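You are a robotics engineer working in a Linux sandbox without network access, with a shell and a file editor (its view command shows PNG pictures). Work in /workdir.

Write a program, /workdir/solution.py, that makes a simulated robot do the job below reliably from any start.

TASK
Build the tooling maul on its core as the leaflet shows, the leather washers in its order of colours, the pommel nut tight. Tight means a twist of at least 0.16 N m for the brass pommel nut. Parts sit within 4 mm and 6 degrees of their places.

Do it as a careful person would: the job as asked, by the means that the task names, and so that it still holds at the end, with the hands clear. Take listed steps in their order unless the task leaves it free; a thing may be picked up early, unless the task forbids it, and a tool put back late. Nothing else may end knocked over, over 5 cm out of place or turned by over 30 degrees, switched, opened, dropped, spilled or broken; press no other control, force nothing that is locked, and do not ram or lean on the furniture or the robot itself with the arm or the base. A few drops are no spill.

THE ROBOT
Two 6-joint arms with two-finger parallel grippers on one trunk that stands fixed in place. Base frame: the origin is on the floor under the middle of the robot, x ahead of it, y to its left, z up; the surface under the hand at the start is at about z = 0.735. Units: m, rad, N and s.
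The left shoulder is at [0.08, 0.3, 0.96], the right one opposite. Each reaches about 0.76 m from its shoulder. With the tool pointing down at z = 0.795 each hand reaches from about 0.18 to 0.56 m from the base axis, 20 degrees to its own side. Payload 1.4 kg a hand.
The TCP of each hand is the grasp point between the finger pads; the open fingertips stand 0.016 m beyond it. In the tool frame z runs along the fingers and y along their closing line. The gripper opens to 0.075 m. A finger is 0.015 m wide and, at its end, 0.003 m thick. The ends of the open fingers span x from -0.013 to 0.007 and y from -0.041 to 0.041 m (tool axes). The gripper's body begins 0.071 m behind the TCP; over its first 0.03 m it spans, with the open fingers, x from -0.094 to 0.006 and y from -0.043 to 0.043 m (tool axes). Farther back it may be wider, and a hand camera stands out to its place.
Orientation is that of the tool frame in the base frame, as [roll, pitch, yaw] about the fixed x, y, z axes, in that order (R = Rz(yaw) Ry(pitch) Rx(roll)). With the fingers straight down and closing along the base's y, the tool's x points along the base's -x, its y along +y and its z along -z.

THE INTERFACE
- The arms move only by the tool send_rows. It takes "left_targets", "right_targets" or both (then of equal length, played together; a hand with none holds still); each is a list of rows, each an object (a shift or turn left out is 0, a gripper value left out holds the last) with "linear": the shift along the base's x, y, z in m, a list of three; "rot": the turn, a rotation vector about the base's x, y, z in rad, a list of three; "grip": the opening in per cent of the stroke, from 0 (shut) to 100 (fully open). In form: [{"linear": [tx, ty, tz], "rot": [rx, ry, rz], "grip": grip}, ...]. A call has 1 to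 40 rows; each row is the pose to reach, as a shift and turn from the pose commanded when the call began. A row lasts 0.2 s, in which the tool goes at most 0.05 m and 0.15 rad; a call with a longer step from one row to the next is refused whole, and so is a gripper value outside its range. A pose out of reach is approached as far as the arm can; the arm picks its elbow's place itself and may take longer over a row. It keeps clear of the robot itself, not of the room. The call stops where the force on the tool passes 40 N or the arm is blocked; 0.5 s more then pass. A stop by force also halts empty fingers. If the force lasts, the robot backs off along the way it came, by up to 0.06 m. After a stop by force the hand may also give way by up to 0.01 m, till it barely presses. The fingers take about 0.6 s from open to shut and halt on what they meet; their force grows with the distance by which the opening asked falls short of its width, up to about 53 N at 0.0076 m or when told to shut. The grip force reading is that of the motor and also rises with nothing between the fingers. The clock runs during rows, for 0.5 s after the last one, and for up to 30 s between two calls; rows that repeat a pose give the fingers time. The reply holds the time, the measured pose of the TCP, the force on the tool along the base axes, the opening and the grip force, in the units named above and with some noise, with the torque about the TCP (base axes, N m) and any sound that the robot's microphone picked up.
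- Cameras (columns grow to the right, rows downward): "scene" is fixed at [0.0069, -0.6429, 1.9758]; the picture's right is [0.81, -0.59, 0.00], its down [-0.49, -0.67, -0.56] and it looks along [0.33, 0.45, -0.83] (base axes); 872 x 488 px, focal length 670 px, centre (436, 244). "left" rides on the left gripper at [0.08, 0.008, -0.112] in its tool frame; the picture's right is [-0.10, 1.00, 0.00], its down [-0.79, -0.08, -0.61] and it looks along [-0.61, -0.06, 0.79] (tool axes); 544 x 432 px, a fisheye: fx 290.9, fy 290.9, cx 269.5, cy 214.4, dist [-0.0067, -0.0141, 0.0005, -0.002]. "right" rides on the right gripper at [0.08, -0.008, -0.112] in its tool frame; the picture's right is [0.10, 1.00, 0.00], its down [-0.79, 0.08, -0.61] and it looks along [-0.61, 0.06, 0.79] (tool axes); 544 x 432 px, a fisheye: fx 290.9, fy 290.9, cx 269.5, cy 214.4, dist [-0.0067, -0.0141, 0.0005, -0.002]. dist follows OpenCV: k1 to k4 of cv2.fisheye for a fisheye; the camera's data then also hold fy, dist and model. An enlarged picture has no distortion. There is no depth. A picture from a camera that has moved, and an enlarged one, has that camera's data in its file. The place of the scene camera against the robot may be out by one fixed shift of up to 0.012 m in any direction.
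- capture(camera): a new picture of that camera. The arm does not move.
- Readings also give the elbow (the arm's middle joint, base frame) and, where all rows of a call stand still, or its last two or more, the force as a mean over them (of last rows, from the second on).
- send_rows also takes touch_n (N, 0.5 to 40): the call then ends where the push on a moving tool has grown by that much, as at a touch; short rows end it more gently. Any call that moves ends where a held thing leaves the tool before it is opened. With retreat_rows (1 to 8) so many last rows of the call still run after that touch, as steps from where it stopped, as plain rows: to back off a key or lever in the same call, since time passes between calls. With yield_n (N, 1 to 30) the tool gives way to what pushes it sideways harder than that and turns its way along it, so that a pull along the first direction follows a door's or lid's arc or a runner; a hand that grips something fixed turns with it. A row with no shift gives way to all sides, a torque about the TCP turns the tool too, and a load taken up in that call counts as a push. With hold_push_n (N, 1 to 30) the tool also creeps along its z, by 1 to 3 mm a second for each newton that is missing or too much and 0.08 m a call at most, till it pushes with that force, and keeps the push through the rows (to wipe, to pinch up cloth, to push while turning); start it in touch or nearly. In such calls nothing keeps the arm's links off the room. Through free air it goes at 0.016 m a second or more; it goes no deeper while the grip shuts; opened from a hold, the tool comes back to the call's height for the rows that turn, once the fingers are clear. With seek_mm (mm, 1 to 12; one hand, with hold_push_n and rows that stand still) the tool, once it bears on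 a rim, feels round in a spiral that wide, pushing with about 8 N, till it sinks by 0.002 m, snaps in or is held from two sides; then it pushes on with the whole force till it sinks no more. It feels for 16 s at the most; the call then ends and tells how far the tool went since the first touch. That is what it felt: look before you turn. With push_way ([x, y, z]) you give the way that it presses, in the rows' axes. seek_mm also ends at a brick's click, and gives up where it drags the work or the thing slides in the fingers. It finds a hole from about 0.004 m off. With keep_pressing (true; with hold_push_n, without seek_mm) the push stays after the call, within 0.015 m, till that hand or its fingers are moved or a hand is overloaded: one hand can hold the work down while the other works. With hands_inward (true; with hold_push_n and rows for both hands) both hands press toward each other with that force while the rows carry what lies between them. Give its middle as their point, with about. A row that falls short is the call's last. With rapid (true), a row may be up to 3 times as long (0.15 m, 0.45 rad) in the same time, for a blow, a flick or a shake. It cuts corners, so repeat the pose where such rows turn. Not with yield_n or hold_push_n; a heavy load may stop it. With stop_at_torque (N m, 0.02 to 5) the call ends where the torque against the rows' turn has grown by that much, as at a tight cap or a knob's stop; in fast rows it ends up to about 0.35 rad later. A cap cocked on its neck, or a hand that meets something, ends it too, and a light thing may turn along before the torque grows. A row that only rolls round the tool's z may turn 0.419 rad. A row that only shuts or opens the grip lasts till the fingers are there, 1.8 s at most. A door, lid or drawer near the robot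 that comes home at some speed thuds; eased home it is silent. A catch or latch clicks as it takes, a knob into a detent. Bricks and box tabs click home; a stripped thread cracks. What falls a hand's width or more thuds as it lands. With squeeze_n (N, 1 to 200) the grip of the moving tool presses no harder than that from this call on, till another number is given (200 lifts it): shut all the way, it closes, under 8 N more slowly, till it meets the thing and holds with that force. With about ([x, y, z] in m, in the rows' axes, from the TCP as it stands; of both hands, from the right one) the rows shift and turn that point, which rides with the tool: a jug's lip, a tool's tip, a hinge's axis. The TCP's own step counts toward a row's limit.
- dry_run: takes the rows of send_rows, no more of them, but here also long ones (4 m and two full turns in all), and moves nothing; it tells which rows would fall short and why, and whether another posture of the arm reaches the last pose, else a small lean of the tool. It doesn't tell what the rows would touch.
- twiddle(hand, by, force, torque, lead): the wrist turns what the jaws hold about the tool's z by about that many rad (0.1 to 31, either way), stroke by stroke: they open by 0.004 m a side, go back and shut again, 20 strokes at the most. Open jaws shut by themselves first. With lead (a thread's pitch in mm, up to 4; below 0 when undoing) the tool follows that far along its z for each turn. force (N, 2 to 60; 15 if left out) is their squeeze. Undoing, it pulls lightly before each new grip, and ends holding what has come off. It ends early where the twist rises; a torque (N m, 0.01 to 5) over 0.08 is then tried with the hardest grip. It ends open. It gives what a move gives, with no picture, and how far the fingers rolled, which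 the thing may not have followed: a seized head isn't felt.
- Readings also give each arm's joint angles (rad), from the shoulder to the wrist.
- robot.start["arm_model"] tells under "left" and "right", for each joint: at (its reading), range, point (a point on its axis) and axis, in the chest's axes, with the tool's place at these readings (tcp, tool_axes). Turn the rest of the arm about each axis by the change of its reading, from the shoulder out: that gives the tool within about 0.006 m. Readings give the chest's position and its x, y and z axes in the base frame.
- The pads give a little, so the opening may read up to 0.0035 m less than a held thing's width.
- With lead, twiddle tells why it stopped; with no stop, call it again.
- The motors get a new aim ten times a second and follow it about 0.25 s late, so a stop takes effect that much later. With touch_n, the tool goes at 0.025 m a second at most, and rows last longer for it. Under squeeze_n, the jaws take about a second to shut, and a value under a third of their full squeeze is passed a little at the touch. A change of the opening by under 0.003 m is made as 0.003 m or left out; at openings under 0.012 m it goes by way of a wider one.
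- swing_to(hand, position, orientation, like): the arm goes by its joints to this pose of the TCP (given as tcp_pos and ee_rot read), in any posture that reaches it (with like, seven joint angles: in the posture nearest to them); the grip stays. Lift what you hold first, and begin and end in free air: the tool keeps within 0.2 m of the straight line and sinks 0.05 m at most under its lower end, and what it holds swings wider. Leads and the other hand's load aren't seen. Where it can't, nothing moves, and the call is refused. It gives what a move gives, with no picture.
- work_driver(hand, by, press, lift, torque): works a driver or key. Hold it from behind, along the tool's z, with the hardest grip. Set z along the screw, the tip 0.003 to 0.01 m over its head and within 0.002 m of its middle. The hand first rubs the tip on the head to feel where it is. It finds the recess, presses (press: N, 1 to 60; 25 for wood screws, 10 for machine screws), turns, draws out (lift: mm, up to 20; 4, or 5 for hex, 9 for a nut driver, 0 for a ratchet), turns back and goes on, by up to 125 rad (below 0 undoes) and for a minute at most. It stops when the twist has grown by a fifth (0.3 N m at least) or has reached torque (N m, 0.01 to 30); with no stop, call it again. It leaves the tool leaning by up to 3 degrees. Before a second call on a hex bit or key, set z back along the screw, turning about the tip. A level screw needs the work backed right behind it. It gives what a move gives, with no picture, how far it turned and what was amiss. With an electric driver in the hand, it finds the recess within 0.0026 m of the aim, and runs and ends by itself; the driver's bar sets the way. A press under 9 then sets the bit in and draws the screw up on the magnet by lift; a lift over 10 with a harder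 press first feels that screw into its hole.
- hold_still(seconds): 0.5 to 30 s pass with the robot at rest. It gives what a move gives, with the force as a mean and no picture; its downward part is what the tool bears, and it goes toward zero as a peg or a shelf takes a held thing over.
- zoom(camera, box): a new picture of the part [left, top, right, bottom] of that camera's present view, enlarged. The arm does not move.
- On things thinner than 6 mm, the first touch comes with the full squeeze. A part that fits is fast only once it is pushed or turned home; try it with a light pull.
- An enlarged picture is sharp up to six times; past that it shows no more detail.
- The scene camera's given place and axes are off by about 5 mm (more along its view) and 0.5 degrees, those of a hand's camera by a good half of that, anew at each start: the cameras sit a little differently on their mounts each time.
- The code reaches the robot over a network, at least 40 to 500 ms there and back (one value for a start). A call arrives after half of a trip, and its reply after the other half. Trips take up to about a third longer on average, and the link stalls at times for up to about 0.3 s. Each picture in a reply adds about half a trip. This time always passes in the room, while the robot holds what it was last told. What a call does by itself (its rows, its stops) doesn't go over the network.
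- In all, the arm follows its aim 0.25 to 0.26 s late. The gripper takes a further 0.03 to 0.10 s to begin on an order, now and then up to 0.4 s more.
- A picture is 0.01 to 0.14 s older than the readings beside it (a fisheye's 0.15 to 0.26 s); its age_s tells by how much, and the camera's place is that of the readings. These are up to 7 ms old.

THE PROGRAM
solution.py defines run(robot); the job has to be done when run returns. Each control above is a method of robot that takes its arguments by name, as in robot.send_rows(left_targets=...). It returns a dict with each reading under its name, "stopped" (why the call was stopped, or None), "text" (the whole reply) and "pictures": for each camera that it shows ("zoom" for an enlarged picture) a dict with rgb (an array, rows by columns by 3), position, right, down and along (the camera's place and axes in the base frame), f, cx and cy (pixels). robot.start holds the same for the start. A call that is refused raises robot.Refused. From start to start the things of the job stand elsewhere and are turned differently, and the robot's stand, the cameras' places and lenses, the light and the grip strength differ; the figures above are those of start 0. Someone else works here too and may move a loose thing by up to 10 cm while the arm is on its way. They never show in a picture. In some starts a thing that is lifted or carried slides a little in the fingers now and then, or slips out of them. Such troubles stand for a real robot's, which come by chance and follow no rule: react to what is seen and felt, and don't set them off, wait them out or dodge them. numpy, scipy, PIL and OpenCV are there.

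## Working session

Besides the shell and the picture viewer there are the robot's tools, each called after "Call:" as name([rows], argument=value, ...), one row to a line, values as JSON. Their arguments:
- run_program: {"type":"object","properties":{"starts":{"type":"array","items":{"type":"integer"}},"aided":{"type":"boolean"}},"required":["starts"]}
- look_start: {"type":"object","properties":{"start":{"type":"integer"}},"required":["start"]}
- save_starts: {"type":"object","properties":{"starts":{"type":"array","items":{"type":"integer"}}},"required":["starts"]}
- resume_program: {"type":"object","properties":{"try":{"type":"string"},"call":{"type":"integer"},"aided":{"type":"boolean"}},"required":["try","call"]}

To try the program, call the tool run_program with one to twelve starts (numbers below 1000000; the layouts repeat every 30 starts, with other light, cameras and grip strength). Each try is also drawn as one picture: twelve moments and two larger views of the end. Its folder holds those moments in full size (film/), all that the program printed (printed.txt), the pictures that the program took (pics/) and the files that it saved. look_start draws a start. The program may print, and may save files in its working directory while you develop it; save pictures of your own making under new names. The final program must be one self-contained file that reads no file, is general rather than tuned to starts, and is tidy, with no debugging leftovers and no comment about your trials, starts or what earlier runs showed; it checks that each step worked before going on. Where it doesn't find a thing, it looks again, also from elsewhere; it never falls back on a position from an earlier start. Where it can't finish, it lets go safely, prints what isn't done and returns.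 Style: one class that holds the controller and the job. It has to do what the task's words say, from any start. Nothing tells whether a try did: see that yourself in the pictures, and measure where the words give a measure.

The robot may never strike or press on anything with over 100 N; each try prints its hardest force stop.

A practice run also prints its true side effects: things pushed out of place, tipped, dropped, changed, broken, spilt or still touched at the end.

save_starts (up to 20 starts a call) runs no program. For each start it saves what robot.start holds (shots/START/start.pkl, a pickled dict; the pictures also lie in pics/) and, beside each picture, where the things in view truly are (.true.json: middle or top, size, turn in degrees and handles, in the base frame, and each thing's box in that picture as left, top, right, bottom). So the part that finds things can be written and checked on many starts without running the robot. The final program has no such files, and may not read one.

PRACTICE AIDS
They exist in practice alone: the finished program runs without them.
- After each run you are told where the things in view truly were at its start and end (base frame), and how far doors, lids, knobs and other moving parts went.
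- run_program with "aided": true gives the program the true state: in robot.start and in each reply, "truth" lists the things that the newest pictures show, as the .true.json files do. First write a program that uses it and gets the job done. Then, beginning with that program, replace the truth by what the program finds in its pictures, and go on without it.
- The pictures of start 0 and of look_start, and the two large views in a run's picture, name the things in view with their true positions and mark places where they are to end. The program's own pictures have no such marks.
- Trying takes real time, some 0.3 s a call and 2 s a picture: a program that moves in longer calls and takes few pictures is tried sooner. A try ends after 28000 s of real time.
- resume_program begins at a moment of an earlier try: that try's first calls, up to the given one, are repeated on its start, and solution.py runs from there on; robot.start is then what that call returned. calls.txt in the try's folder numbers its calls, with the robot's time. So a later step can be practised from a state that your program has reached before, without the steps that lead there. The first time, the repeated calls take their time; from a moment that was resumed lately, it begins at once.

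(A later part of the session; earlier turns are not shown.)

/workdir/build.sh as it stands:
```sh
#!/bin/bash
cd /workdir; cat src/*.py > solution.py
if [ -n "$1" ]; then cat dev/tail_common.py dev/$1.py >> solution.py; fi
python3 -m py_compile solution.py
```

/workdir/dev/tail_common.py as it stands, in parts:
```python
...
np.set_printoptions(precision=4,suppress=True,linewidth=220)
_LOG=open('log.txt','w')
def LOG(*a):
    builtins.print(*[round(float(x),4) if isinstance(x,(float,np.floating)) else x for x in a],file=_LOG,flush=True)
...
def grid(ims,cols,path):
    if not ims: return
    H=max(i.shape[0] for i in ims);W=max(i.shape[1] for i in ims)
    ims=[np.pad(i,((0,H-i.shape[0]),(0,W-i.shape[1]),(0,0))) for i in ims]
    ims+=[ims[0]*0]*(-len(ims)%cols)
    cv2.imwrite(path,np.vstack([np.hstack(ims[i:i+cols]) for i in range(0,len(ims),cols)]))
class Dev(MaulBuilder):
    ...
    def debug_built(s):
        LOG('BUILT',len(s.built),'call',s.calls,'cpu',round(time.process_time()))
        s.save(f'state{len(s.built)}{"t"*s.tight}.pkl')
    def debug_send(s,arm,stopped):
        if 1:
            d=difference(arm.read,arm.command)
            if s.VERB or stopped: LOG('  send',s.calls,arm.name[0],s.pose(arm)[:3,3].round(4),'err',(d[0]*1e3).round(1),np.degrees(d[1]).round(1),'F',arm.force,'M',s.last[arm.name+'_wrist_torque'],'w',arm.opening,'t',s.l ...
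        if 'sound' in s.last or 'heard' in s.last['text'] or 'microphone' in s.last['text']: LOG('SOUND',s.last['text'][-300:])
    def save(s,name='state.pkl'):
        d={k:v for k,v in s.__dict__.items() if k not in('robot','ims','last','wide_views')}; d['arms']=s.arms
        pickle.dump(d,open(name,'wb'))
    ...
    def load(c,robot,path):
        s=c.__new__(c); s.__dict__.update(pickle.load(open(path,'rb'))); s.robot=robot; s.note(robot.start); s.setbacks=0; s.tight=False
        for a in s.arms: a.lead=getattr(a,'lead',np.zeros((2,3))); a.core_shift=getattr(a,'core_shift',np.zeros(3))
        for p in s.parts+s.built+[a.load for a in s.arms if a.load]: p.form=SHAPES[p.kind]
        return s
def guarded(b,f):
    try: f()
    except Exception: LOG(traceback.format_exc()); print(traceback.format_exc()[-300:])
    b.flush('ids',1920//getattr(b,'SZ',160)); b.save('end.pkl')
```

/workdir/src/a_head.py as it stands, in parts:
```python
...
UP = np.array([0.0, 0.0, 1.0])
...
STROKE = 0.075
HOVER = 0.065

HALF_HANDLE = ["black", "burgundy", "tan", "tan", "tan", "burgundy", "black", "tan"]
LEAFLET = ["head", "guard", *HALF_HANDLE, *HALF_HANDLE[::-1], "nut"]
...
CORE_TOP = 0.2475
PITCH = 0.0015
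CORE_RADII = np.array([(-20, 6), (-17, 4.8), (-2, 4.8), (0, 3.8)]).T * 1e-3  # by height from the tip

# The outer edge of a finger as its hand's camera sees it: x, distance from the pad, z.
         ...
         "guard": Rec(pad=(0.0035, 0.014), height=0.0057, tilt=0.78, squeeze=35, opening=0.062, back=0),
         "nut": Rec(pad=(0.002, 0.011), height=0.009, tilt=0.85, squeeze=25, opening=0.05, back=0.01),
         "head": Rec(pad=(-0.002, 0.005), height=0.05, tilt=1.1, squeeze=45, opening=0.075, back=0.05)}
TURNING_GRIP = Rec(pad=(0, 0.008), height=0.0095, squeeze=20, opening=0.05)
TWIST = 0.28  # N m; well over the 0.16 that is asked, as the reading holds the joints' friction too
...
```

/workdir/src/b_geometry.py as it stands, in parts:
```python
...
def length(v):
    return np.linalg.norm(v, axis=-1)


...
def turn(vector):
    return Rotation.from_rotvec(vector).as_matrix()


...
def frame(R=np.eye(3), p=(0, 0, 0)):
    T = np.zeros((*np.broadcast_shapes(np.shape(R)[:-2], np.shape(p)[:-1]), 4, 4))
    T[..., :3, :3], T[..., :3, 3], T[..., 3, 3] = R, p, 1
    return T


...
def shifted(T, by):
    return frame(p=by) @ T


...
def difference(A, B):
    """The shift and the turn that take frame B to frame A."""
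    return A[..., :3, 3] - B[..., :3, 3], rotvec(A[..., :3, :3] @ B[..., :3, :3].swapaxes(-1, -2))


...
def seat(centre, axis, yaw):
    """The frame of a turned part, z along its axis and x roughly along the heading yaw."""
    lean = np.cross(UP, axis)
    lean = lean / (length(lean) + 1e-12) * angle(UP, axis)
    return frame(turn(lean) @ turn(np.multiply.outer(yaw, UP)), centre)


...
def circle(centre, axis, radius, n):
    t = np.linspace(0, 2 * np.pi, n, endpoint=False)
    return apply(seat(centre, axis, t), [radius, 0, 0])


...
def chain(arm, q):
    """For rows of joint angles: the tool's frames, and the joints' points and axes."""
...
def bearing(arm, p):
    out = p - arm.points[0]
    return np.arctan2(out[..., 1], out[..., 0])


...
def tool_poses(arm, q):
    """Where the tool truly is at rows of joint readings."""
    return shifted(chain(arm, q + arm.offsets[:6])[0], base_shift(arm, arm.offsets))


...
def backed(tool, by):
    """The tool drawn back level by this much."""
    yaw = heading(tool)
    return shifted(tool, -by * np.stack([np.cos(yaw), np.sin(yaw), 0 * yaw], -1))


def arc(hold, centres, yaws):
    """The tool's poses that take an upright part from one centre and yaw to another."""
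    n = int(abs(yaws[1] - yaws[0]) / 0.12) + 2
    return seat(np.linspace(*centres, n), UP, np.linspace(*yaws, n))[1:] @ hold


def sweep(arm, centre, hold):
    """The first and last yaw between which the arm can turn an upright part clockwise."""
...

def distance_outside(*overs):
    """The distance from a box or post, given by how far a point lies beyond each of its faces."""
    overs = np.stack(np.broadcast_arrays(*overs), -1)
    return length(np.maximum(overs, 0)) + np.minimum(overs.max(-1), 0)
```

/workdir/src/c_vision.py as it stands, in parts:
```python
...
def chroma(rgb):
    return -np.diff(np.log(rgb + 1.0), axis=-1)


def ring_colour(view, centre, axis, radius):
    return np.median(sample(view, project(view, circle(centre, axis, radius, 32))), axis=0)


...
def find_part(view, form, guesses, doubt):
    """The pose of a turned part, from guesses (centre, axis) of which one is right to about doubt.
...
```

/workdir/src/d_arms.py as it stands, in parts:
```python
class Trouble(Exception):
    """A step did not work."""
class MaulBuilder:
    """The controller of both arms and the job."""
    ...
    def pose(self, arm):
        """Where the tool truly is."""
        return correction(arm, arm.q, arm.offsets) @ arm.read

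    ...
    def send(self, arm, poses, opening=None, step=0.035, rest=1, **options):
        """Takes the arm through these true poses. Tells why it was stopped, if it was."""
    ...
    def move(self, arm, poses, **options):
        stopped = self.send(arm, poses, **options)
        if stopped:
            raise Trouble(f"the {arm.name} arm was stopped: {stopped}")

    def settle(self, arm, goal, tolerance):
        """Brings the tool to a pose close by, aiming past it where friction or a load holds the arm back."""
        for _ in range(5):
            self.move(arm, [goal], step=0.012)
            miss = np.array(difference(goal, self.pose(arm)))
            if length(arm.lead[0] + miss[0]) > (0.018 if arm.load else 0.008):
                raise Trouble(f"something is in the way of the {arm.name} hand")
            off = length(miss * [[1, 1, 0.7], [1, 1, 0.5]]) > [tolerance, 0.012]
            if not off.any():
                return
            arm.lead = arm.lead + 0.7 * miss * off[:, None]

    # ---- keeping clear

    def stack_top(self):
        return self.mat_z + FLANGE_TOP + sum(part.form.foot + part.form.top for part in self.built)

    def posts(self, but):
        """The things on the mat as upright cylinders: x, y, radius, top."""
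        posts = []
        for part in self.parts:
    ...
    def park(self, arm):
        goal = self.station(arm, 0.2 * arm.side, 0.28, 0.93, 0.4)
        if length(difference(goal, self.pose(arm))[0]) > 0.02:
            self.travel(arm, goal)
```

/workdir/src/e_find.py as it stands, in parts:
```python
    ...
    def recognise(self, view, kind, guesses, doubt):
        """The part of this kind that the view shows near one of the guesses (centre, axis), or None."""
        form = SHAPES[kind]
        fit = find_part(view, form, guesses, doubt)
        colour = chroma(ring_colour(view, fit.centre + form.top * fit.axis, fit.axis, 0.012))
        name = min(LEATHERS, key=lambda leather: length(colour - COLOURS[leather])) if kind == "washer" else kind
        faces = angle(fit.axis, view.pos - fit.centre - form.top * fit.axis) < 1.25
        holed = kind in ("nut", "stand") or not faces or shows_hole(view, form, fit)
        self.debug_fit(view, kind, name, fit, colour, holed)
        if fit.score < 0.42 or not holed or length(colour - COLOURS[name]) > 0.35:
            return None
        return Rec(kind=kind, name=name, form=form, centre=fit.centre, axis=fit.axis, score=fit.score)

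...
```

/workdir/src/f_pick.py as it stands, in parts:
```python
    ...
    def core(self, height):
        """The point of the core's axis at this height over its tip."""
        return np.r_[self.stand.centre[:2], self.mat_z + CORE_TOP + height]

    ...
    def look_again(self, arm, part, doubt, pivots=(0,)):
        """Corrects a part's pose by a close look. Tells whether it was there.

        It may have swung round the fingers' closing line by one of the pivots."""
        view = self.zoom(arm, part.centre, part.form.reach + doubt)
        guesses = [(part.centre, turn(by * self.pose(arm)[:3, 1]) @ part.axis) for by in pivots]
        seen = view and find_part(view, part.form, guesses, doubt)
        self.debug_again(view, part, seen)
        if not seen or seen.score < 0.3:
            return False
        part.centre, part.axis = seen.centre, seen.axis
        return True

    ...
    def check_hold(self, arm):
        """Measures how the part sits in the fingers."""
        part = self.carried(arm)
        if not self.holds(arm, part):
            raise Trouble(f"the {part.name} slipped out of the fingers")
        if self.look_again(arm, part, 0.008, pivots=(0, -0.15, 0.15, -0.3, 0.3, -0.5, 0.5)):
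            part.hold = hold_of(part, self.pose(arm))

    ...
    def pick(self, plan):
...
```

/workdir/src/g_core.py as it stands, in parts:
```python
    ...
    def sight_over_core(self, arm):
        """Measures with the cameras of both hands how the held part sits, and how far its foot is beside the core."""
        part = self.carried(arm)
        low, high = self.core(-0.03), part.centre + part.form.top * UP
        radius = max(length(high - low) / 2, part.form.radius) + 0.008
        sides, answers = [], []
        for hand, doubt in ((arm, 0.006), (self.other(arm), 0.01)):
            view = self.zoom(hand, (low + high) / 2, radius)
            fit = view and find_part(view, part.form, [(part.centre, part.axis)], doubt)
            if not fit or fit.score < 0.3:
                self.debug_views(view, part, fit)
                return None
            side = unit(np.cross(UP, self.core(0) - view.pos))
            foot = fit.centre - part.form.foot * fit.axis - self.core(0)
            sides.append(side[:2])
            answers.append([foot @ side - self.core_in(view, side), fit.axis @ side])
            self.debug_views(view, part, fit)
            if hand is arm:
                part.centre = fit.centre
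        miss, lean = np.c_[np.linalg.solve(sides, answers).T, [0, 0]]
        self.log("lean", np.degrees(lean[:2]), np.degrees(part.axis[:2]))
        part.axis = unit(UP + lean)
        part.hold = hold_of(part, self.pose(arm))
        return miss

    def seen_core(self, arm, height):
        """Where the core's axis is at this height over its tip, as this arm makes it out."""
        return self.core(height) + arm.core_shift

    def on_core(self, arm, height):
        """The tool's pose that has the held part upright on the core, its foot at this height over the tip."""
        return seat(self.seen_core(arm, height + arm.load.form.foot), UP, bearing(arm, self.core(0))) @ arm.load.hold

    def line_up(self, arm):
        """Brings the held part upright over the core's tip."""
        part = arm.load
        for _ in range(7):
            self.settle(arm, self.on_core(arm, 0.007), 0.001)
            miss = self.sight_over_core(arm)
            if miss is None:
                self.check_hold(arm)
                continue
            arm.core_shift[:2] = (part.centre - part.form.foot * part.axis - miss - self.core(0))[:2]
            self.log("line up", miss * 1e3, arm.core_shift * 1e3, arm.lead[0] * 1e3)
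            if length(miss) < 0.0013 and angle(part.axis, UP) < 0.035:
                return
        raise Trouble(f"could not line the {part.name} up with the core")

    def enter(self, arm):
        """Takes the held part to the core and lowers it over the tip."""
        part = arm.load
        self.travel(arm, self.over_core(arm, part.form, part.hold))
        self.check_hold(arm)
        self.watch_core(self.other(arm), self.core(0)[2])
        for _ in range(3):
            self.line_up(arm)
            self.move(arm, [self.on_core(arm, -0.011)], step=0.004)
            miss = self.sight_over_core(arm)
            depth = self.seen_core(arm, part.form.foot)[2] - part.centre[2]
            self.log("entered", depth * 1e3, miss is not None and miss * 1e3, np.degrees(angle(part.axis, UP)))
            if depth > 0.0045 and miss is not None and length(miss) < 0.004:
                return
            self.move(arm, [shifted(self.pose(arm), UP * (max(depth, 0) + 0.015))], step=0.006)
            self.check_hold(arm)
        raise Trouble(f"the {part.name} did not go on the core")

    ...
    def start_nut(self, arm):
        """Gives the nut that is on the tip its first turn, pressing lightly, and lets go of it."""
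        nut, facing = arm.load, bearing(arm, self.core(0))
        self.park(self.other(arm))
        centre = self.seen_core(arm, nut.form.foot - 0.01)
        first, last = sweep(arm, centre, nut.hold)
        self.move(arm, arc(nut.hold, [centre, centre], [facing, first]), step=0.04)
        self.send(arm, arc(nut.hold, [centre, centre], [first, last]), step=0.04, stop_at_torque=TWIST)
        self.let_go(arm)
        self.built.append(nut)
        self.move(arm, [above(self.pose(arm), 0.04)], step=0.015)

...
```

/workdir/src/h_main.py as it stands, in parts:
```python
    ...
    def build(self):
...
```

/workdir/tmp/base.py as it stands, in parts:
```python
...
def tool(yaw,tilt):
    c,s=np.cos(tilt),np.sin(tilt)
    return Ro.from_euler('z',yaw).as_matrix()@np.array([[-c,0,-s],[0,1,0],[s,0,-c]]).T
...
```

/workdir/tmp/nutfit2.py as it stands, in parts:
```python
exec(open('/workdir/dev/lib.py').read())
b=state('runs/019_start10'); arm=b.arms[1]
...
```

```bash
cd /workdir; grep -v '  send' runs/024_start10/log.txt | cut -c1-170 | head -50
```

```text
PICK nut [0.3975 0.005  0.7555] right [ 0. 50.] 0.0177 0.6607
fit 0 nut -- [0.3969 0.0103 0.7597] 0.59 z4.4 t1.0 [0.04 0.17] True
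TROUBLE the nut is no longer where it was
fit 1 nut -- [0.3947 0.0108 0.7567] 0.61 z1.4 t0.1 [-0.03  0.59] True
fit 2 nut -- [0.3947 0.0105 0.7564] 0.62 z1.1 t0.1 [-0.03  0.58] True
fit 3 nut -- [0.396  0.0028 0.7577] 0.59 z2.4 t0.4 [0.01 0.25] True
fit 4 nut -- [0.3958 0.0025 0.7581] 0.60 z2.7 t0.4 [0.01 0.25] True
fit 5 nut -- [0.3944 0.008  0.7577] 0.62 z2.4 t0.5 [-0.03  0.29] True
fit 6 nut -- [0.3945 0.0081 0.7577] 0.63 z2.4 t0.6 [-0.03  0.3 ] True
fit 7 nut -- [ 0.3927 -0.0016  0.7618] 0.63 z6.5 t1.9 [0.01 0.46] True
fit 8 nut -- [ 0.3928 -0.0016  0.7617] 0.63 z6.4 t1.8 [0.02 0.43] True
fit 9 nut -- [0.3965 0.0091 0.7563] 0.57 z1.0 t0.3 [-0.01  0.14] True
fit 10 nut -- [0.3966 0.0085 0.7561] 0.57 z0.8 t0.3 [-0.    0.14] True
fit 11 nut -- [0.3958 0.0011 0.7568] 0.56 z1.5 t0.7 [0.02 0.17] True
fit 12 nut -- [0.3956 0.0009 0.7568] 0.56 z1.5 t0.7 [0.02 0.18] True
fit 13 nut OK [0.3971 0.0084 0.7568] 0.63 z1.5 t0.3 [0.03 0.77] True
NEW nut [0.3971 0.0084 0.7568]
PICK nut [0.3971 0.0084 0.7568] left [ 0. 50.] 0.0184 0.6456
fit 14 nut OK [0.3952 0.0046 0.7591] 0.55 z3.8 t0.7 [0.26 0.75] True
again 15 nut [0.3949 0.0046 0.7584] d [-0.3 -0.1 -0.7] 0.2 tilt 0.7 0.65
again 16 nut [0.3955 0.0049 0.7583] d [ 0.6  0.4 -0.1] 0.1 tilt 0.8 0.65
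hold error [-0.6787 -0.0355 -0.8552] [0.1165 0.452  0.0005]
again 17 nut [0.3944 0.0071 0.7965] d [-0.3  0.8 -0.3] 0.3 tilt 1.1 0.61
hold error [ 0.0357 -0.5071 -0.5882] [0.0805 0.1968 0.0001]
again 18 nut [ 0.497  -0.0421  1.0236] d [ 0.2 -0.4  0.1] 0.1 tilt 0.6 0.67
core 0.85 0.41
views 19 nut [0.1 0.  0. ] 0.0 0.72
core -1.95 0.18
views 20 nut [ 2.6  1.  -1.3] 1.4 0.73
lean [ 1.0349 -0.762 ] [0.2193 0.0219]
line up [-0.997   0.9598  0.    ] [ 1.7775 -0.4871  2.5   ] [ 5.1289 -3.3048  5.8886]
core -0.21 0.41
views 21 nut [-0.2 -0.3 -0.2] 1.2 0.75
core -2.0 0.17
views 22 nut [ 5.4  2.2 -1.9] 1.1 0.68
lean [-0.4323  0.3445] [-0.2206  0.1539]
line up [0.7108 0.1975 0.    ] [ 0.5612 -0.7982  2.5   ] [ 2.9799 -2.4138  7.7309]
core -0.03 0.2
views 23 nut [-0.1  0.1  0.3] 0.9 0.71
core -6.55 0.17
views 24 nut [ 3.8  1.9 -0.9] 1.7 0.62
lean [-1.1334  0.7959] [-1.3521  1.0271]
entered 2.2542 [-0.9673  1.0595  0.    ] 1.3847
again 25 nut [ 0.5016 -0.0454  1.0197] d [ 0.  -0.1 -0.1] 1.1 tilt 2.7 0.7
core -0.95 0.41
views 26 nut [ 0.2  0.2 -0.1] 0.1 0.72
core -1.99 0.18
views 27 nut [ 0.7  0.3 -1.1] 1.1 0.66
lean [ 0.8166 -0.7362] [ 0.1154 -0.1004]
line up [-0.4341  1.5131  0.    ] [ 0.5806 -1.8173  2.5   ] [ 2.878  -2.0422  4.2466]
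```

View /workdir/runs/024_start10/ids0.jpg

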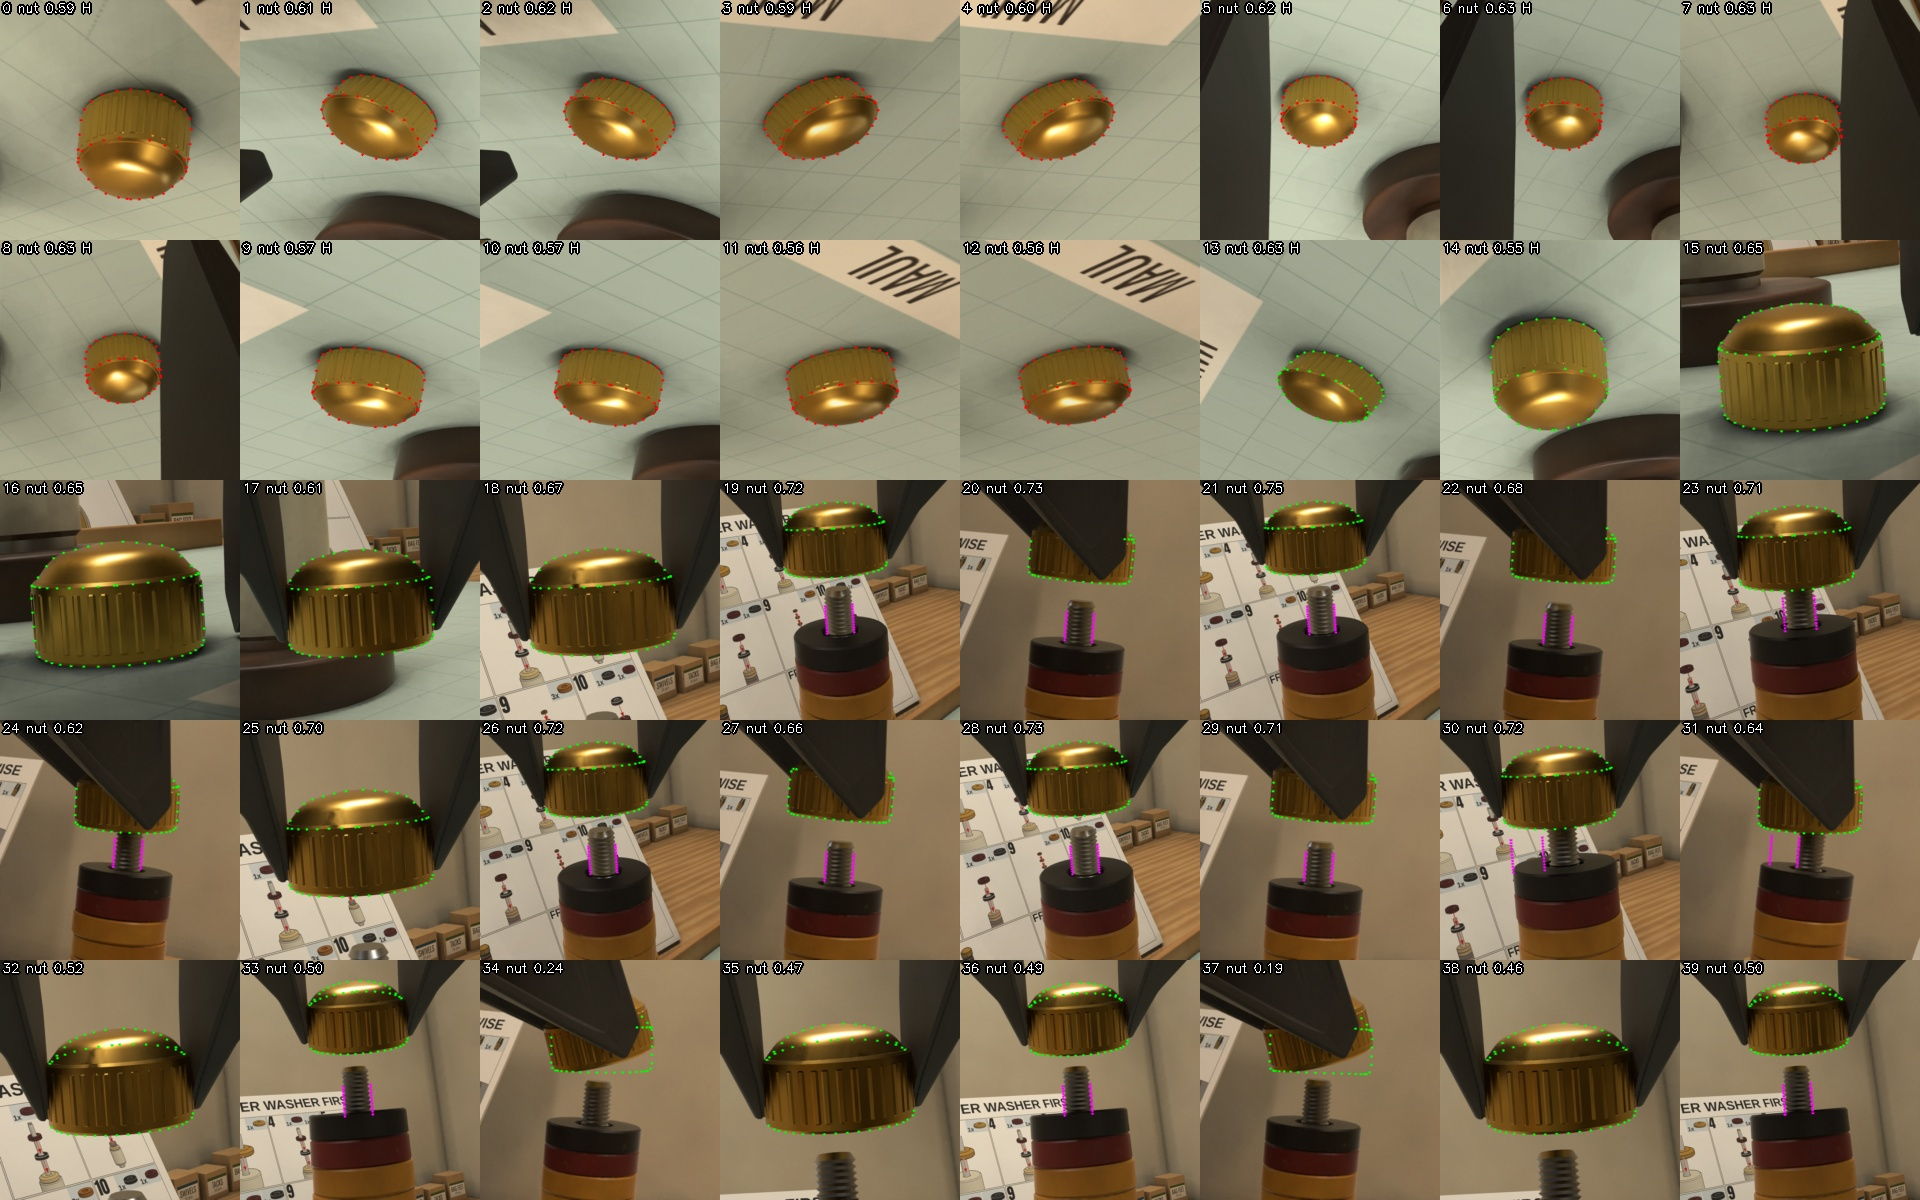

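```bash
cd /workdir; awk '/^again 18/,/^again 32/' runs/024_start10/log.txt | grep -E 'send|line up|entered' | cut -c1-150
```

```text
  send 1358 r [ 0.3502 -0.1308  0.9995] err [-1.9 -2.  -1.8] [-0.3  0.6 -0.3] F [ 0.9  1.3 -0.4] M [-0.08, 0.06, -0.02] w 0.0607 t 1427.9 
  send 1359 l [ 0.4912 -0.0375  1.0154] err [-6.1  3.8 -6.1] [1.3 1.6 0. ] F [ 3.3 -2.9  0.1] M [0.05, 0.11, -0.01] w 0.0352 t 1429.0 
  send 1360 l [ 0.4936 -0.0381  1.0168] err [-5.4  4.1 -6.3] [1.2 1.7 0.2] F [-3.5  2.9 -3.8] M [0.03, 0.09, 0.0] w 0.0352 t 1430.0 
line up [-0.997   0.9598  0.    ] [ 1.7775 -0.4871  2.5   ] [ 5.1289 -3.3048  5.8886]
  send 1363 l [ 0.4952 -0.0385  1.0153] err [-4.5  3.8 -7.6] [ 1.2  1.5 -0. ] F [ 6.3 -4.3  0.8] M [0.1, 0.08, 0.0] w 0.0352 t 1431.5 
  send 1364 l [ 0.4955 -0.0394  1.0167] err [-3.5  3.1 -7.8] [ 1.   1.2 -0. ] F [-1.2  0.7 -3.4] M [0.02, -0.04, 0.01] w 0.0352 t 1432.5 
  send 1365 l [ 0.4952 -0.0398  1.0177] err [-2.9  2.3 -7.4] [ 0.9  1.2 -0.2] F [ 1.9 -1.5 -3.8] M [0.04, 0.01, 0.0] w 0.0352 t 1433.5 
  send 1366 l [ 0.4939 -0.0385  1.0181] err [-3.6  2.8 -6.8] [ 1.   1.2 -0.2] F [ 4.8 -3.9  0.5] M [-0.01, -0.02, -0.03] w 0.0352 t 1434.6 
line up [0.7108 0.1975 0.    ] [ 0.5612 -0.7982  2.5   ] [ 2.9799 -2.4138  7.7309]
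  send 1369 l [ 0.4961 -0.0411  1.0079] err [-0.2  0.2  0.6] [ 0.2  0.1 -0.2] F [ 1.5 -0.1  1.1] M [0.03, 0.03, 0.0] w 0.0352 t 1437.0 
entered 2.2542 [-0.9673  1.0595  0.    ] 1.3847
  send 1372 l [ 0.4954 -0.0405  1.0246] err [-3.9  3.1 -7.9] [ 1.   1.4 -0. ] F [ 4.3 -2.9 -0.7] M [0.01, 0.01, 0.02] w 0.0352 t 1439.4 
  send 1374 l [ 0.4935 -0.0387  1.0213] err [-3.   2.6 -3.9] [ 0.4  0.8 -0.2] F [-3.3  2.3 -2.9] M [-0.02, 0.0, -0.01] w 0.0352 t 1440.9 
  send 1375 l [ 0.4935 -0.0395  1.0189] err [-3.   1.9 -3.6] [ 0.6  0.9 -0.2] F [-6.8  5.1 -5.4] M [-0.05, 0.02, 0.0] w 0.0352 t 1442.0 
  send 1376 l [ 0.4929 -0.0388  1.0174] err [-3.5  2.2 -4.2] [ 0.8  1.1 -0.1] F [ 1.8 -1.4  0.1] M [0.0, 0.03, -0.01] w 0.0352 t 1443.0 
line up [-0.4341  1.5131  0.    ] [ 0.5806 -1.8173  2.5   ] [ 2.878  -2.0422  4.2466]
  send 1379 l [ 0.492  -0.0388  1.0138] err [-4.2  3.4 -7.6] [ 1.   1.5 -0.2] F [ 5.  -3.2  0.1] M [0.08, 0.04, -0.02] w 0.0352 t 1444.5 
  send 1380 l [ 0.4939 -0.0398  1.0191] err [-3.1  3.2 -5.2] [ 0.7  1.1 -0.2] F [-3.1  1.1 -2.6] M [-0.02, 0.0, 0.01] w 0.0352 t 1445.5 
  send 1381 l [ 0.4928 -0.0399  1.0173] err [-3.7  3.3 -5.9] [ 0.8  1.3 -0.3] F [ 3.5 -3.5  0.5] M [0.0, 0.03, -0.02] w 0.0352 t 1446.6 
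line up [0.5802 0.4409 0.    ] [-0.6377 -2.0874  2.5   ] [ 3.1277 -3.0723  5.8667]
  send 1384 l [ 0.4972 -0.0442  1.0077] err [ 2.1 -1.1  2.1] [-0.6 -0.8 -0.4] F [ 4.8 -2.2  3.4] M [0.02, 0.0, -0.04] w 0.0352 t 1448.8 
entered 2.5117 [ -3.0852 -11.413    0.    ] 1.8481
  send 1387 l [ 0.4972 -0.0446  1.0255] err [-3.4  2.8 -5.2] [ 0.9  1.3 -0.2] F [-2.7  1.6 -3.3] M [-0.06, 0.01, -0.02] w 0.0352 t 1451.2 
```

```bash
cd /workdir; python3 - <<'E'
p='dev/tail_common.py'; s=open(p).read()
s=s.replace("""        if 1:
            d=difference(arm.read,arm.command)""","""        if 1:
            RECS.append(dict(call=s.calls,arm=arm.name,q=arm.q,cmd=arm.command,read=arm.read,F=arm.force,M=s.last[arm.name+'_wrist_torque'],load=arm.load and arm.load.kind,stopped=stopped))
            d=difference(arm.read,arm.command)""")
s=s.replace("_LOG=open('log.txt','w')","_LOG=open('log.txt','w'); RECS=[]")
s=s.replace("b.save('end.pkl')","b.save('end.pkl'); pickle.dump(RECS,open('recs.pkl','wb'))")
open(p,'w').write(s)
p='src/e_find.py'; s=open(p).read()
s=s.replace("colour = chroma(ring_colour(view, fit.centre + form.top * fit.axis, fit.axis, 0.012))","""level = form.profile[form.profile[:, 0] >= 0.012, 1].max()
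        colour = chroma(ring_colour(view, fit.centre + level * fit.axis, fit.axis, 0.012))""")
open(p,'w').write(s)
E
cat > dev/t_id.py <<'E'
def run(robot):
    b=Dev.load(robot,'/workdir/runs/020_start10/end.pkl'); b.SZ=240
    def job():
        rng=np.random.default_rng(0)
        b.park(b.arms[0])
        for arm in b.arms:
            arm.lead=np.zeros((2,3))
            if arm.load: b.move(arm,[shifted(b.pose(arm),UP*0.04)])
            q0=arm.q.copy()
            for i in range(50):
                b.move(arm,[tool_poses(arm,(q0+rng.normal(size=6)*[.015,.012,.012,.04,.04,.04])[None])[0]],step=0.012)
    guarded(b,job)
E
./build.sh t_id; cat dev/lib.py
```

```text
import sys,time,pickle,json,glob,os
exec(''.join(open(f).read() for f in sorted(glob.glob('/workdir/src/*.py'))))
exec(open('/workdir/dev/tail_common.py').read().replace("open('log.txt','w')","sys.stdout"))
def truth(s):
    T={}
    for f in glob.glob(f'/workdir/shots/{s%30}/pics/*.true.json'):
        for t in json.load(open(f))['things']: T[tuple(t['centre'])]=t
    return list(T.values())
def state(run):
    b=MaulBuilder.__new__(MaulBuilder); b.__dict__.update(pickle.load(open(run+'/state.pkl','rb'))); return b
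```

Call:
resume_program(try="020_start10", call=1222)

```text
start 10: the program ran to its end; ended at 1482 s after 102 calls; force stops 0; side effects: maul pommel is still touched; picture: runs/025_start10/film.png
truly, at the start (base frame, m): cream maul head middle [0.579, 0.283, 0.777], turned 81.0 degrees; brass guard middle [0.337, -0.107, 0.75], turned 14.0 degrees; black leather washer middle [0.631, 0.154, 0.748], turned -124.0 degrees; burgundy leather washer middle [0.532, -0.407, 0.748], turned 76.0 degrees; tan leather washer middle [0.429, 0.314, 0.748], turned -120.0 degrees; tan leather washer middle [0.626, -0.244, 0.748], turned -43.0 degrees; tan leather washer middle [0.494, 0.318, 0.748], turned -3.0 degrees; burgundy leather washer middle [0.648, -0.118, 0.748], turned 8.0 degrees; black leather washer middle [0.463, 0.151, 0.748], turned -116.0 degrees; tan leather washer middle [0.473, 0.051, 0.748], turned -139.0 degrees; tan leather washer middle [0.411, -0.1, 0.748], turned 142.0 degrees; black leather washer middle [0.575, -0.31, 0.748], turned -138.0 degrees; burgundy leather washer middle [0.391, -0.239, 0.748], turned 134.0 degrees; tan leather washer middle [0.622, 0.216, 0.748], turned 112.0 degrees; tan leather washer middle [0.623, -0.02, 0.748], turned -152.0 degrees; tan leather washer middle [0.356, 0.105, 0.748], turned 29.0 degrees
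truly, at the end (base frame, m): cream maul head middle [0.5, -0.043, 0.801], turned 15.0 degrees; brass guard middle [0.5, -0.043, 0.84], turned 10.0 degrees; black leather washer middle [0.5, -0.043, 0.969], turned -151.0 degrees; burgundy leather washer middle [0.501, -0.043, 0.961], turned 140.0 degrees; tan leather washer middle [0.5, -0.043, 0.874], turned 168.0 degrees; tan leather washer middle [0.5, -0.043, 0.937], turned -19.0 degrees; tan leather washer middle [0.5, -0.043, 0.953], turned -60.0 degrees; burgundy leather washer middle [0.5, -0.043, 0.929], turned 31.0 degrees; black leather washer middle [0.5, -0.043, 0.897], turned -134.0 degrees; tan leather washer middle [0.5, -0.043, 0.881], turned -147.0 degrees; tan leather washer middle [0.5, -0.043, 0.866], turned 143.0 degrees; black leather washer middle [0.501, -0.043, 0.921], turned -106.0 degrees; burgundy leather washer middle [0.5, -0.043, 0.889], turned 154.0 degrees; tan leather washer middle [0.5, -0.043, 0.913], turned 75.0 degrees; tan leather washer middle [0.501, -0.043, 0.945], turned -150.0 degrees; tan leather washer middle [0.5, -0.043, 0.905], turned -1.0 degrees
```

```bash
cd /workdir; cat > tmp/ident.py <<'E'
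exec(open('/workdir/dev/lib.py').read())
import matplotlib; matplotlib.use('Agg'); import matplotlib.pyplot as plt
run=sys.argv[1]
b=MaulBuilder.__new__(MaulBuilder); b.__dict__.update(pickle.load(open(run+'/end.pkl','rb')))
R=pickle.load(open(run+'/recs.pkl','rb'))
fig,ax=plt.subplots(4,6,figsize=(18,11))
for k,arm in enumerate(b.arms):
    rs=[r for r in R if r['arm']==arm.name and not r['stopped']][2:]
    q=np.array([r['q'] for r in rs]); T,P,A=chain(arm,q)
    J=np.concatenate([np.cross(A,T[:,None,:3,3]-P),A],axis=2) # n, joint, 6
    e=np.array([np.r_[difference(r['cmd'],r['read'])] for r in rs])
    dq=np.linalg.solve(J.swapaxes(1,2),e[...,None])[...,0]
    tau=-(J@np.array([np.r_[r['F'],r['M']] for r in rs])[...,None])[...,0]
    mv=np.r_[np.zeros((1,6)),np.diff(q,axis=0)]
    for j in range(6):
        ax[2*k,j].plot(dq[:,j]*1e3,tau[:,j],'.'); ax[2*k,j].set_title(f'{arm.name} J{j} K={np.polyfit(dq[:,j],tau[:,j],1)[0]:.1f}')
        ax[2*k+1,j].plot(mv[:,j]*1e3,dq[:,j]*1e3,'.'); ax[2*k+1,j].grid()
plt.tight_layout(); plt.savefig('/workdir/tmp/id.png',dpi=80)
E
python3 tmp/ident.py runs/025_start10
```

```text
Traceback (most recent call last):
  File "/workdir/tmp/ident.py", line 2, in <module>
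    import matplotlib; matplotlib.use('Agg'); import matplotlib.pyplot as plt
    ^^^^^^^^^^^^^^^^^
ModuleNotFoundError: No module named 'matplotlib'
```

```bash
cd /workdir; cat >> dev/lib.py <<'E'
def scatter(x,y,title='',W=300,H=240,cols=None):
    im=np.full((H,W,3),255,np.uint8); x=np.asarray(x,float); y=np.asarray(y,float)
    lo=np.array([min(x.min(),0),min(y.min(),0)]); hi=np.array([max(x.max(),0),max(y.max(),0)]); sp=hi-lo+1e-9
    f=lambda a,b:(int(10+(a-lo[0])/sp[0]*(W-20)),int(H-10-(b-lo[1])/sp[1]*(H-50)))
    cv2.line(im,f(0,lo[1]),f(0,hi[1]),(200,200,200)); cv2.line(im,f(lo[0],0),f(hi[0],0),(200,200,200))
    for i,(a,b) in enumerate(zip(x,y)): cv2.circle(im,f(a,b),2,cols[i] if cols is not None else (200,0,0),-1)
    cv2.putText(im,title,(2,12),0,.42,(0,0,0)); cv2.putText(im,f'x {lo[0]:.3g}..{hi[0]:.3g} y {lo[1]:.3g}..{hi[1]:.3g}',(2,28),0,.42,(0,0,0))
    return im
E
python3 - <<'E'
s=open('/workdir/tmp/ident.py').read()
s=s.replace("import matplotlib; matplotlib.use('Agg'); import matplotlib.pyplot as plt\n","").replace("fig,ax=plt.subplots(4,6,figsize=(18,11))","ims=[]")
s=s[:s.index("    for j in range(6):")]+"""    ims+=[scatter(dq[:,j]*1e3,tau[:,j],f'{arm.name} J{j} K={np.polyfit(dq[:,j],tau[:,j],1)[0]:.1f}') for j in range(6)]
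    ims+=[scatter(mv[:,j]*1e3,dq[:,j]*1e3,'dq vs move') for j in range(6)]
grid(ims,6,'/workdir/tmp/id.png')
"""
open('/workdir/tmp/ident.py','w').write(s)
E
python3 tmp/ident.py runs/025_start10
```

```text
(no output)
```

View /workdir/tmp/id.png

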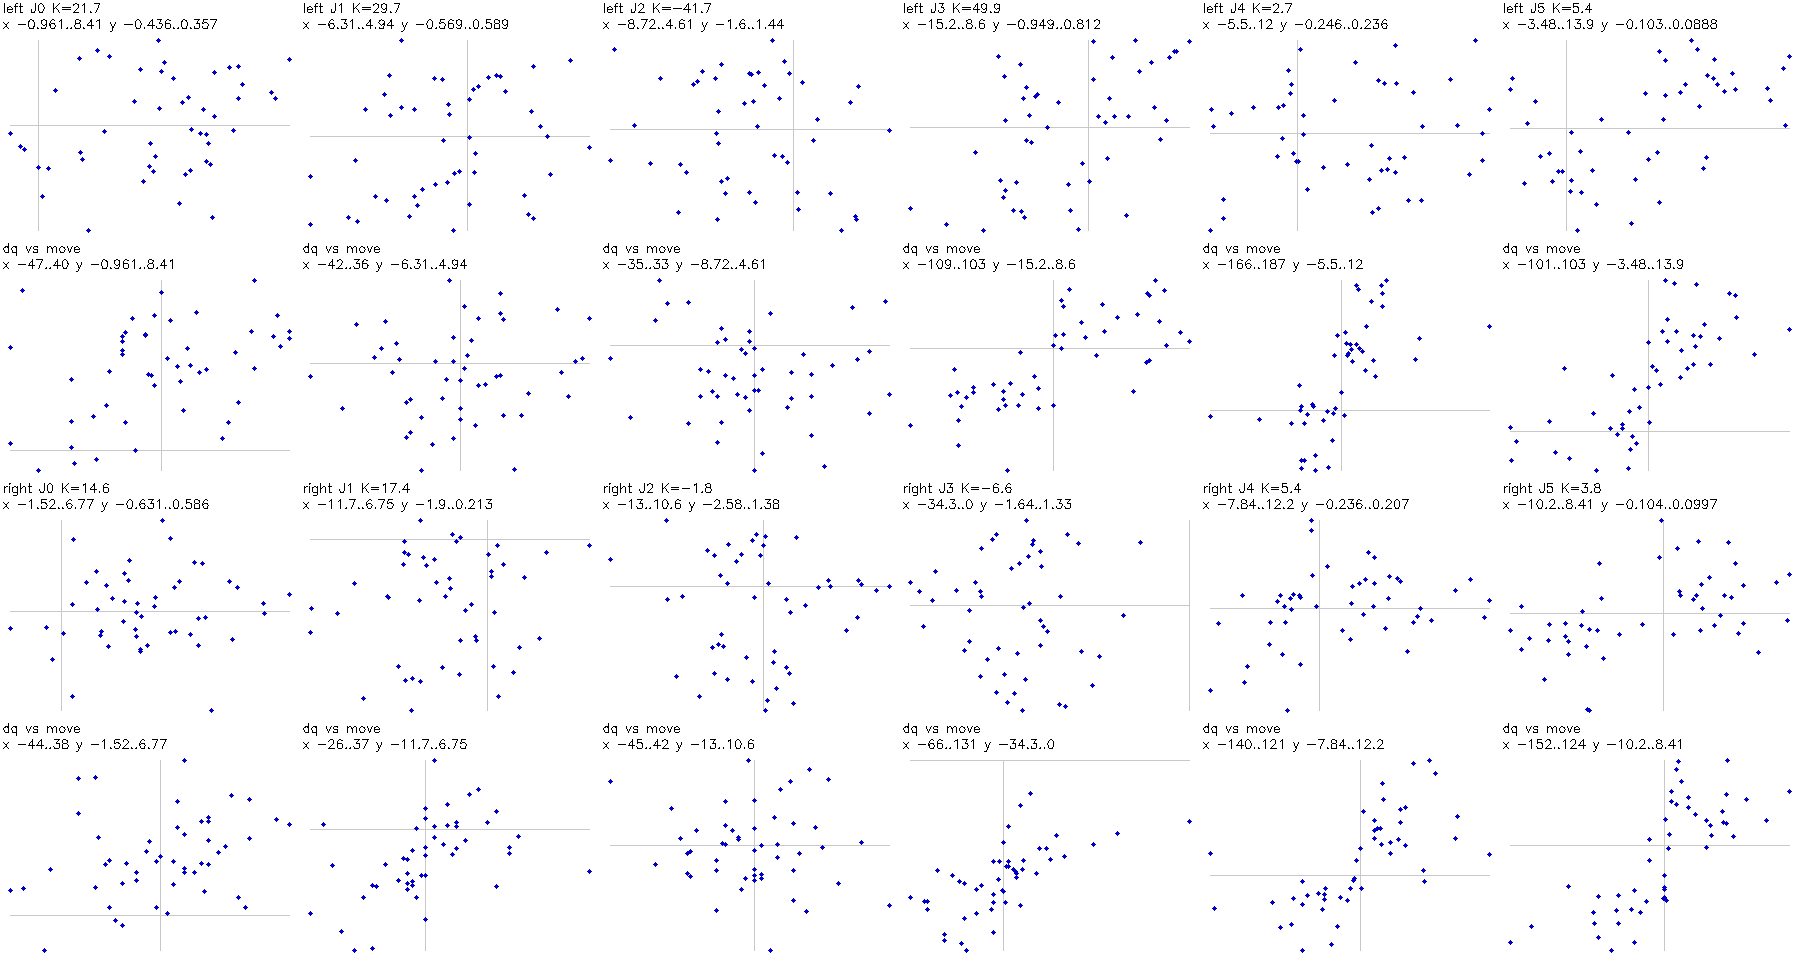

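```bash
cd /workdir
python3 - <<'E'
p='src/a_head.py'; s=open(p).read()
s=s.replace('height=0.009, tilt=0.85, squeeze=25','height=0.009, tilt=0.85, squeeze=40')
s=s.replace('HOVER = 0.065\n','HOVER = 0.065\nHAND_LENGTH = 0.19\n')
s=s.replace('PITCH = 0.0015\n','PITCH = 0.0015\nNUT_MOUTH = 0.007  # how far the nut goes over the tip before its thread takes\n')
open(p,'w').write(s)
p='src/b_geometry.py'; s=open(p).read()
s=s.replace('''def arc(hold''','''def pressing(tool, by):
    """An aim that makes the soft wrist bear down on what holds the tool in this pose, without pushing it away."""
    return tool @ frame(turn([0, by / HAND_LENGTH, 0]), [by, 0, 0])


def arc(hold''')
open(p,'w').write(s)
p='src/d_arms.py'; s=open(p).read()
old=s[s.index('    def settle('):s.index('    # ---- keeping clear')]
s=s.replace(old,'''    def settle(self, arm, goal, tolerance):
        """Brings the tool to a pose close by, aiming past it where friction or a load holds the arm back.

        It always comes from above, so that the friction stays the same when it goes on down."""
        for _ in range(5):
            self.move(arm, [shifted(goal, UP * 0.009), goal], step=0.0095)
            miss = np.array(difference(goal, self.pose(arm)))
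            if length(arm.lead[0] + miss[0]) > (0.018 if arm.load else 0.009):
                raise Trouble(f"something is in the way of the {arm.name} hand")
            off = length(miss * [[1, 1, 0.7], [1, 1, 0.5]]) > [tolerance, 0.012]
            if not off.any():
                return
            arm.lead = arm.lead + 0.9 * miss * off[:, None]

''')
open(p,'w').write(s)
p='src/f_pick.py'; s=open(p).read()
s=s.replace('pivots=(0, -0.15, 0.15, -0.3, 0.3, -0.5, 0.5)','pivots=PIVOTS')
s=s.replace('''        guesses = [(part.centre, turn(by * self.pose(arm)[:3, 1]) @ part.axis) for by in pivots]
        seen = view and find_part(view, part.form, guesses, doubt)
''','''        seen = view and find_part(view, part.form, swung(part, self.pose(arm), pivots), doubt)
''')
open(p,'w').write(s)
p='src/b_geometry.py'; s=open(p).read()
s=s.replace('''def distance_outside(''','''def swung(part, tool, pivots):
    """The centres and axes that a part has after swinging by these angles round the fingers' closing line."""
    return [(part.centre, turn(by * tool[:3, 1]) @ part.axis) for by in pivots]


def distance_outside(''')
open(p,'w').write(s)
p='src/a_head.py'; s=open(p).read()
s=s.replace('TURNING_GRIP =','PIVOTS = (0, -0.15, 0.15, -0.3, 0.3, -0.5, 0.5)\nTURNING_GRIP =')
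open(p,'w').write(s)

p='src/g_core.py'; s=open(p).read()
s=s.replace("fit = view and find_part(view, part.form, [(part.centre, part.axis)], doubt)","fit = view and find_part(view, part.form, swung(part, self.pose(arm), PIVOTS), doubt)")
s=s.replace('''        return seat(self.seen_core(arm, height + arm.load.form.foot), UP, bearing(arm, self.core(0))) @ arm.load.hold
''','''        return seat(self.seen_core(arm, height + arm.load.form.foot), UP, bearing(arm, self.core(0))) @ arm.load.hold
''')
s=s.replace('''            self.settle(arm, self.on_core(arm, 0.007), 0.001)''','''            self.settle(arm, self.on_core(arm, 0.006), 0.0008)''')
s=s.replace('''            self.move(arm, [self.on_core(arm, -0.011)], step=0.004)
''','''            way = [backed(self.on_core(arm, -0.003), 0.0005), self.on_core(arm, -0.01)]
            if part.kind == "nut":
                way[1] = pressing(self.on_core(arm, -NUT_MOUTH), 0.008)
            self.move(arm, way, step=0.003)
''')
s=s.replace('''        centre = self.seen_core(arm, nut.form.foot - 0.01)
        first, last = sweep(arm, centre, nut.hold)
        self.move(arm, arc(nut.hold, [centre, centre], [facing, first]), step=0.04)
        self.send(arm, arc(nut.hold, [centre, centre], [first, last]), step=0.04, stop_at_torque=TWIST)
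''','''        centre, hold = self.seen_core(arm, nut.form.foot - NUT_MOUTH), pressing(nut.hold, 0.003)
        first, last = sweep(arm, centre, hold)
        arm.lead = np.zeros((2, 3))
        self.move(arm, arc(hold, [centre, centre], [facing, first]), step=0.04)
        self.send(arm, arc(hold, [centre, centre], [first, last]), step=0.04, stop_at_torque=TWIST)
''')
open(p,'w').write(s)
E
cat > dev/t_nut5.py <<'E'
def run(robot):
    b=Dev.load(robot,'/workdir/runs/019_start10/end.pkl'); b.SZ=240
    for a in b.arms: a.core_shift[2]=0.0025
    pg=b.plan_grasp
    def only_left(part):
        arms=b.arms; u=b.usable
        b.usable=lambda arm,form,holds: u(arm,form,holds)&(arm.name=='left')
        p=pg(part); del b.usable; return p
    def job():
        b.pick(only_left([p for p in b.parts if p.name=='nut'][0])); arm=b.arms[0]
        for k in range(4):
            b.enter(arm); LOG('ENTERED')
            if k<3: b.move(arm,[shifted(b.pose(arm),UP*0.025)],step=0.006)
        b.start_nut(arm); b.debug_built()
        b.build(); LOG('DONE',b.calls)
    guarded(b,job)
E
./build.sh t_nut5
```

```text
(no output)
```

Call:
resume_program(try="019_start10", call=1193)

```text
start 10: the program ran to its end; ended at 1386 s after 71 calls; force stops 0; side effects: maul pommel is still touched; picture: runs/026_start10/film.png
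truly, at the start (base frame, m): cream maul head middle [0.579, 0.283, 0.777], turned 81.0 degrees; brass guard middle [0.337, -0.107, 0.75], turned 14.0 degrees; black leather washer middle [0.631, 0.154, 0.748], turned -124.0 degrees; burgundy leather washer middle [0.532, -0.407, 0.748], turned 76.0 degrees; tan leather washer middle [0.429, 0.314, 0.748], turned -120.0 degrees; tan leather washer middle [0.626, -0.244, 0.748], turned -43.0 degrees; tan leather washer middle [0.494, 0.318, 0.748], turned -3.0 degrees; burgundy leather washer middle [0.648, -0.118, 0.748], turned 8.0 degrees; black leather washer middle [0.463, 0.151, 0.748], turned -116.0 degrees; tan leather washer middle [0.473, 0.051, 0.748], turned -139.0 degrees; tan leather washer middle [0.411, -0.1, 0.748], turned 142.0 degrees; black leather washer middle [0.575, -0.31, 0.748], turned -138.0 degrees; burgundy leather washer middle [0.391, -0.239, 0.748], turned 134.0 degrees; tan leather washer middle [0.622, 0.216, 0.748], turned 112.0 degrees; tan leather washer middle [0.623, -0.02, 0.748], turned -152.0 degrees; tan leather washer middle [0.356, 0.105, 0.748], turned 29.0 degrees
truly, at the end (base frame, m): cream maul head middle [0.499, -0.041, 0.802], turned 14.0 degrees; brass guard middle [0.497, -0.04, 0.841], turned 10.0 degrees; black leather washer middle [0.491, -0.038, 0.969], turned -149.0 degrees; burgundy leather washer middle [0.492, -0.038, 0.961], turned 140.0 degrees; tan leather washer middle [0.495, -0.039, 0.874], turned 167.0 degrees; tan leather washer middle [0.493, -0.038, 0.937], turned -19.0 degrees; tan leather washer middle [0.492, -0.038, 0.953], turned -60.0 degrees; burgundy leather washer middle [0.493, -0.038, 0.93], turned 31.0 degrees; black leather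 washer middle [0.494, -0.039, 0.898], turned -134.0 degrees; tan leather washer middle [0.495, -0.039, 0.882], turned -148.0 degrees; tan leather washer middle [0.496, -0.04, 0.866], turned 143.0 degrees; black leather washer middle [0.494, -0.039, 0.922], turned -106.0 degrees; burgundy leather washer middle [0.495, -0.039, 0.89], turned 154.0 degrees; tan leather washer middle [0.494, -0.039, 0.914], turned 75.0 degrees; tan leather washer middle [0.493, -0.038, 0.945], turned -150.0 degrees; tan leather washer middle [0.494, -0.039, 0.906], turned -1.0 degrees
on.py", line 1324, in guarded
    try: f()
         ~^^
  File "solution.py", line 1338, in job
    b.enter(arm); LOG('ENTERED')
    ~~~~~~~^^^^^
  File "solution.py", line 1119, in enter
    raise Trouble(f"the {part.name} did not go on the core")
<run_path>.Trouble: the nut did not go on the core
```

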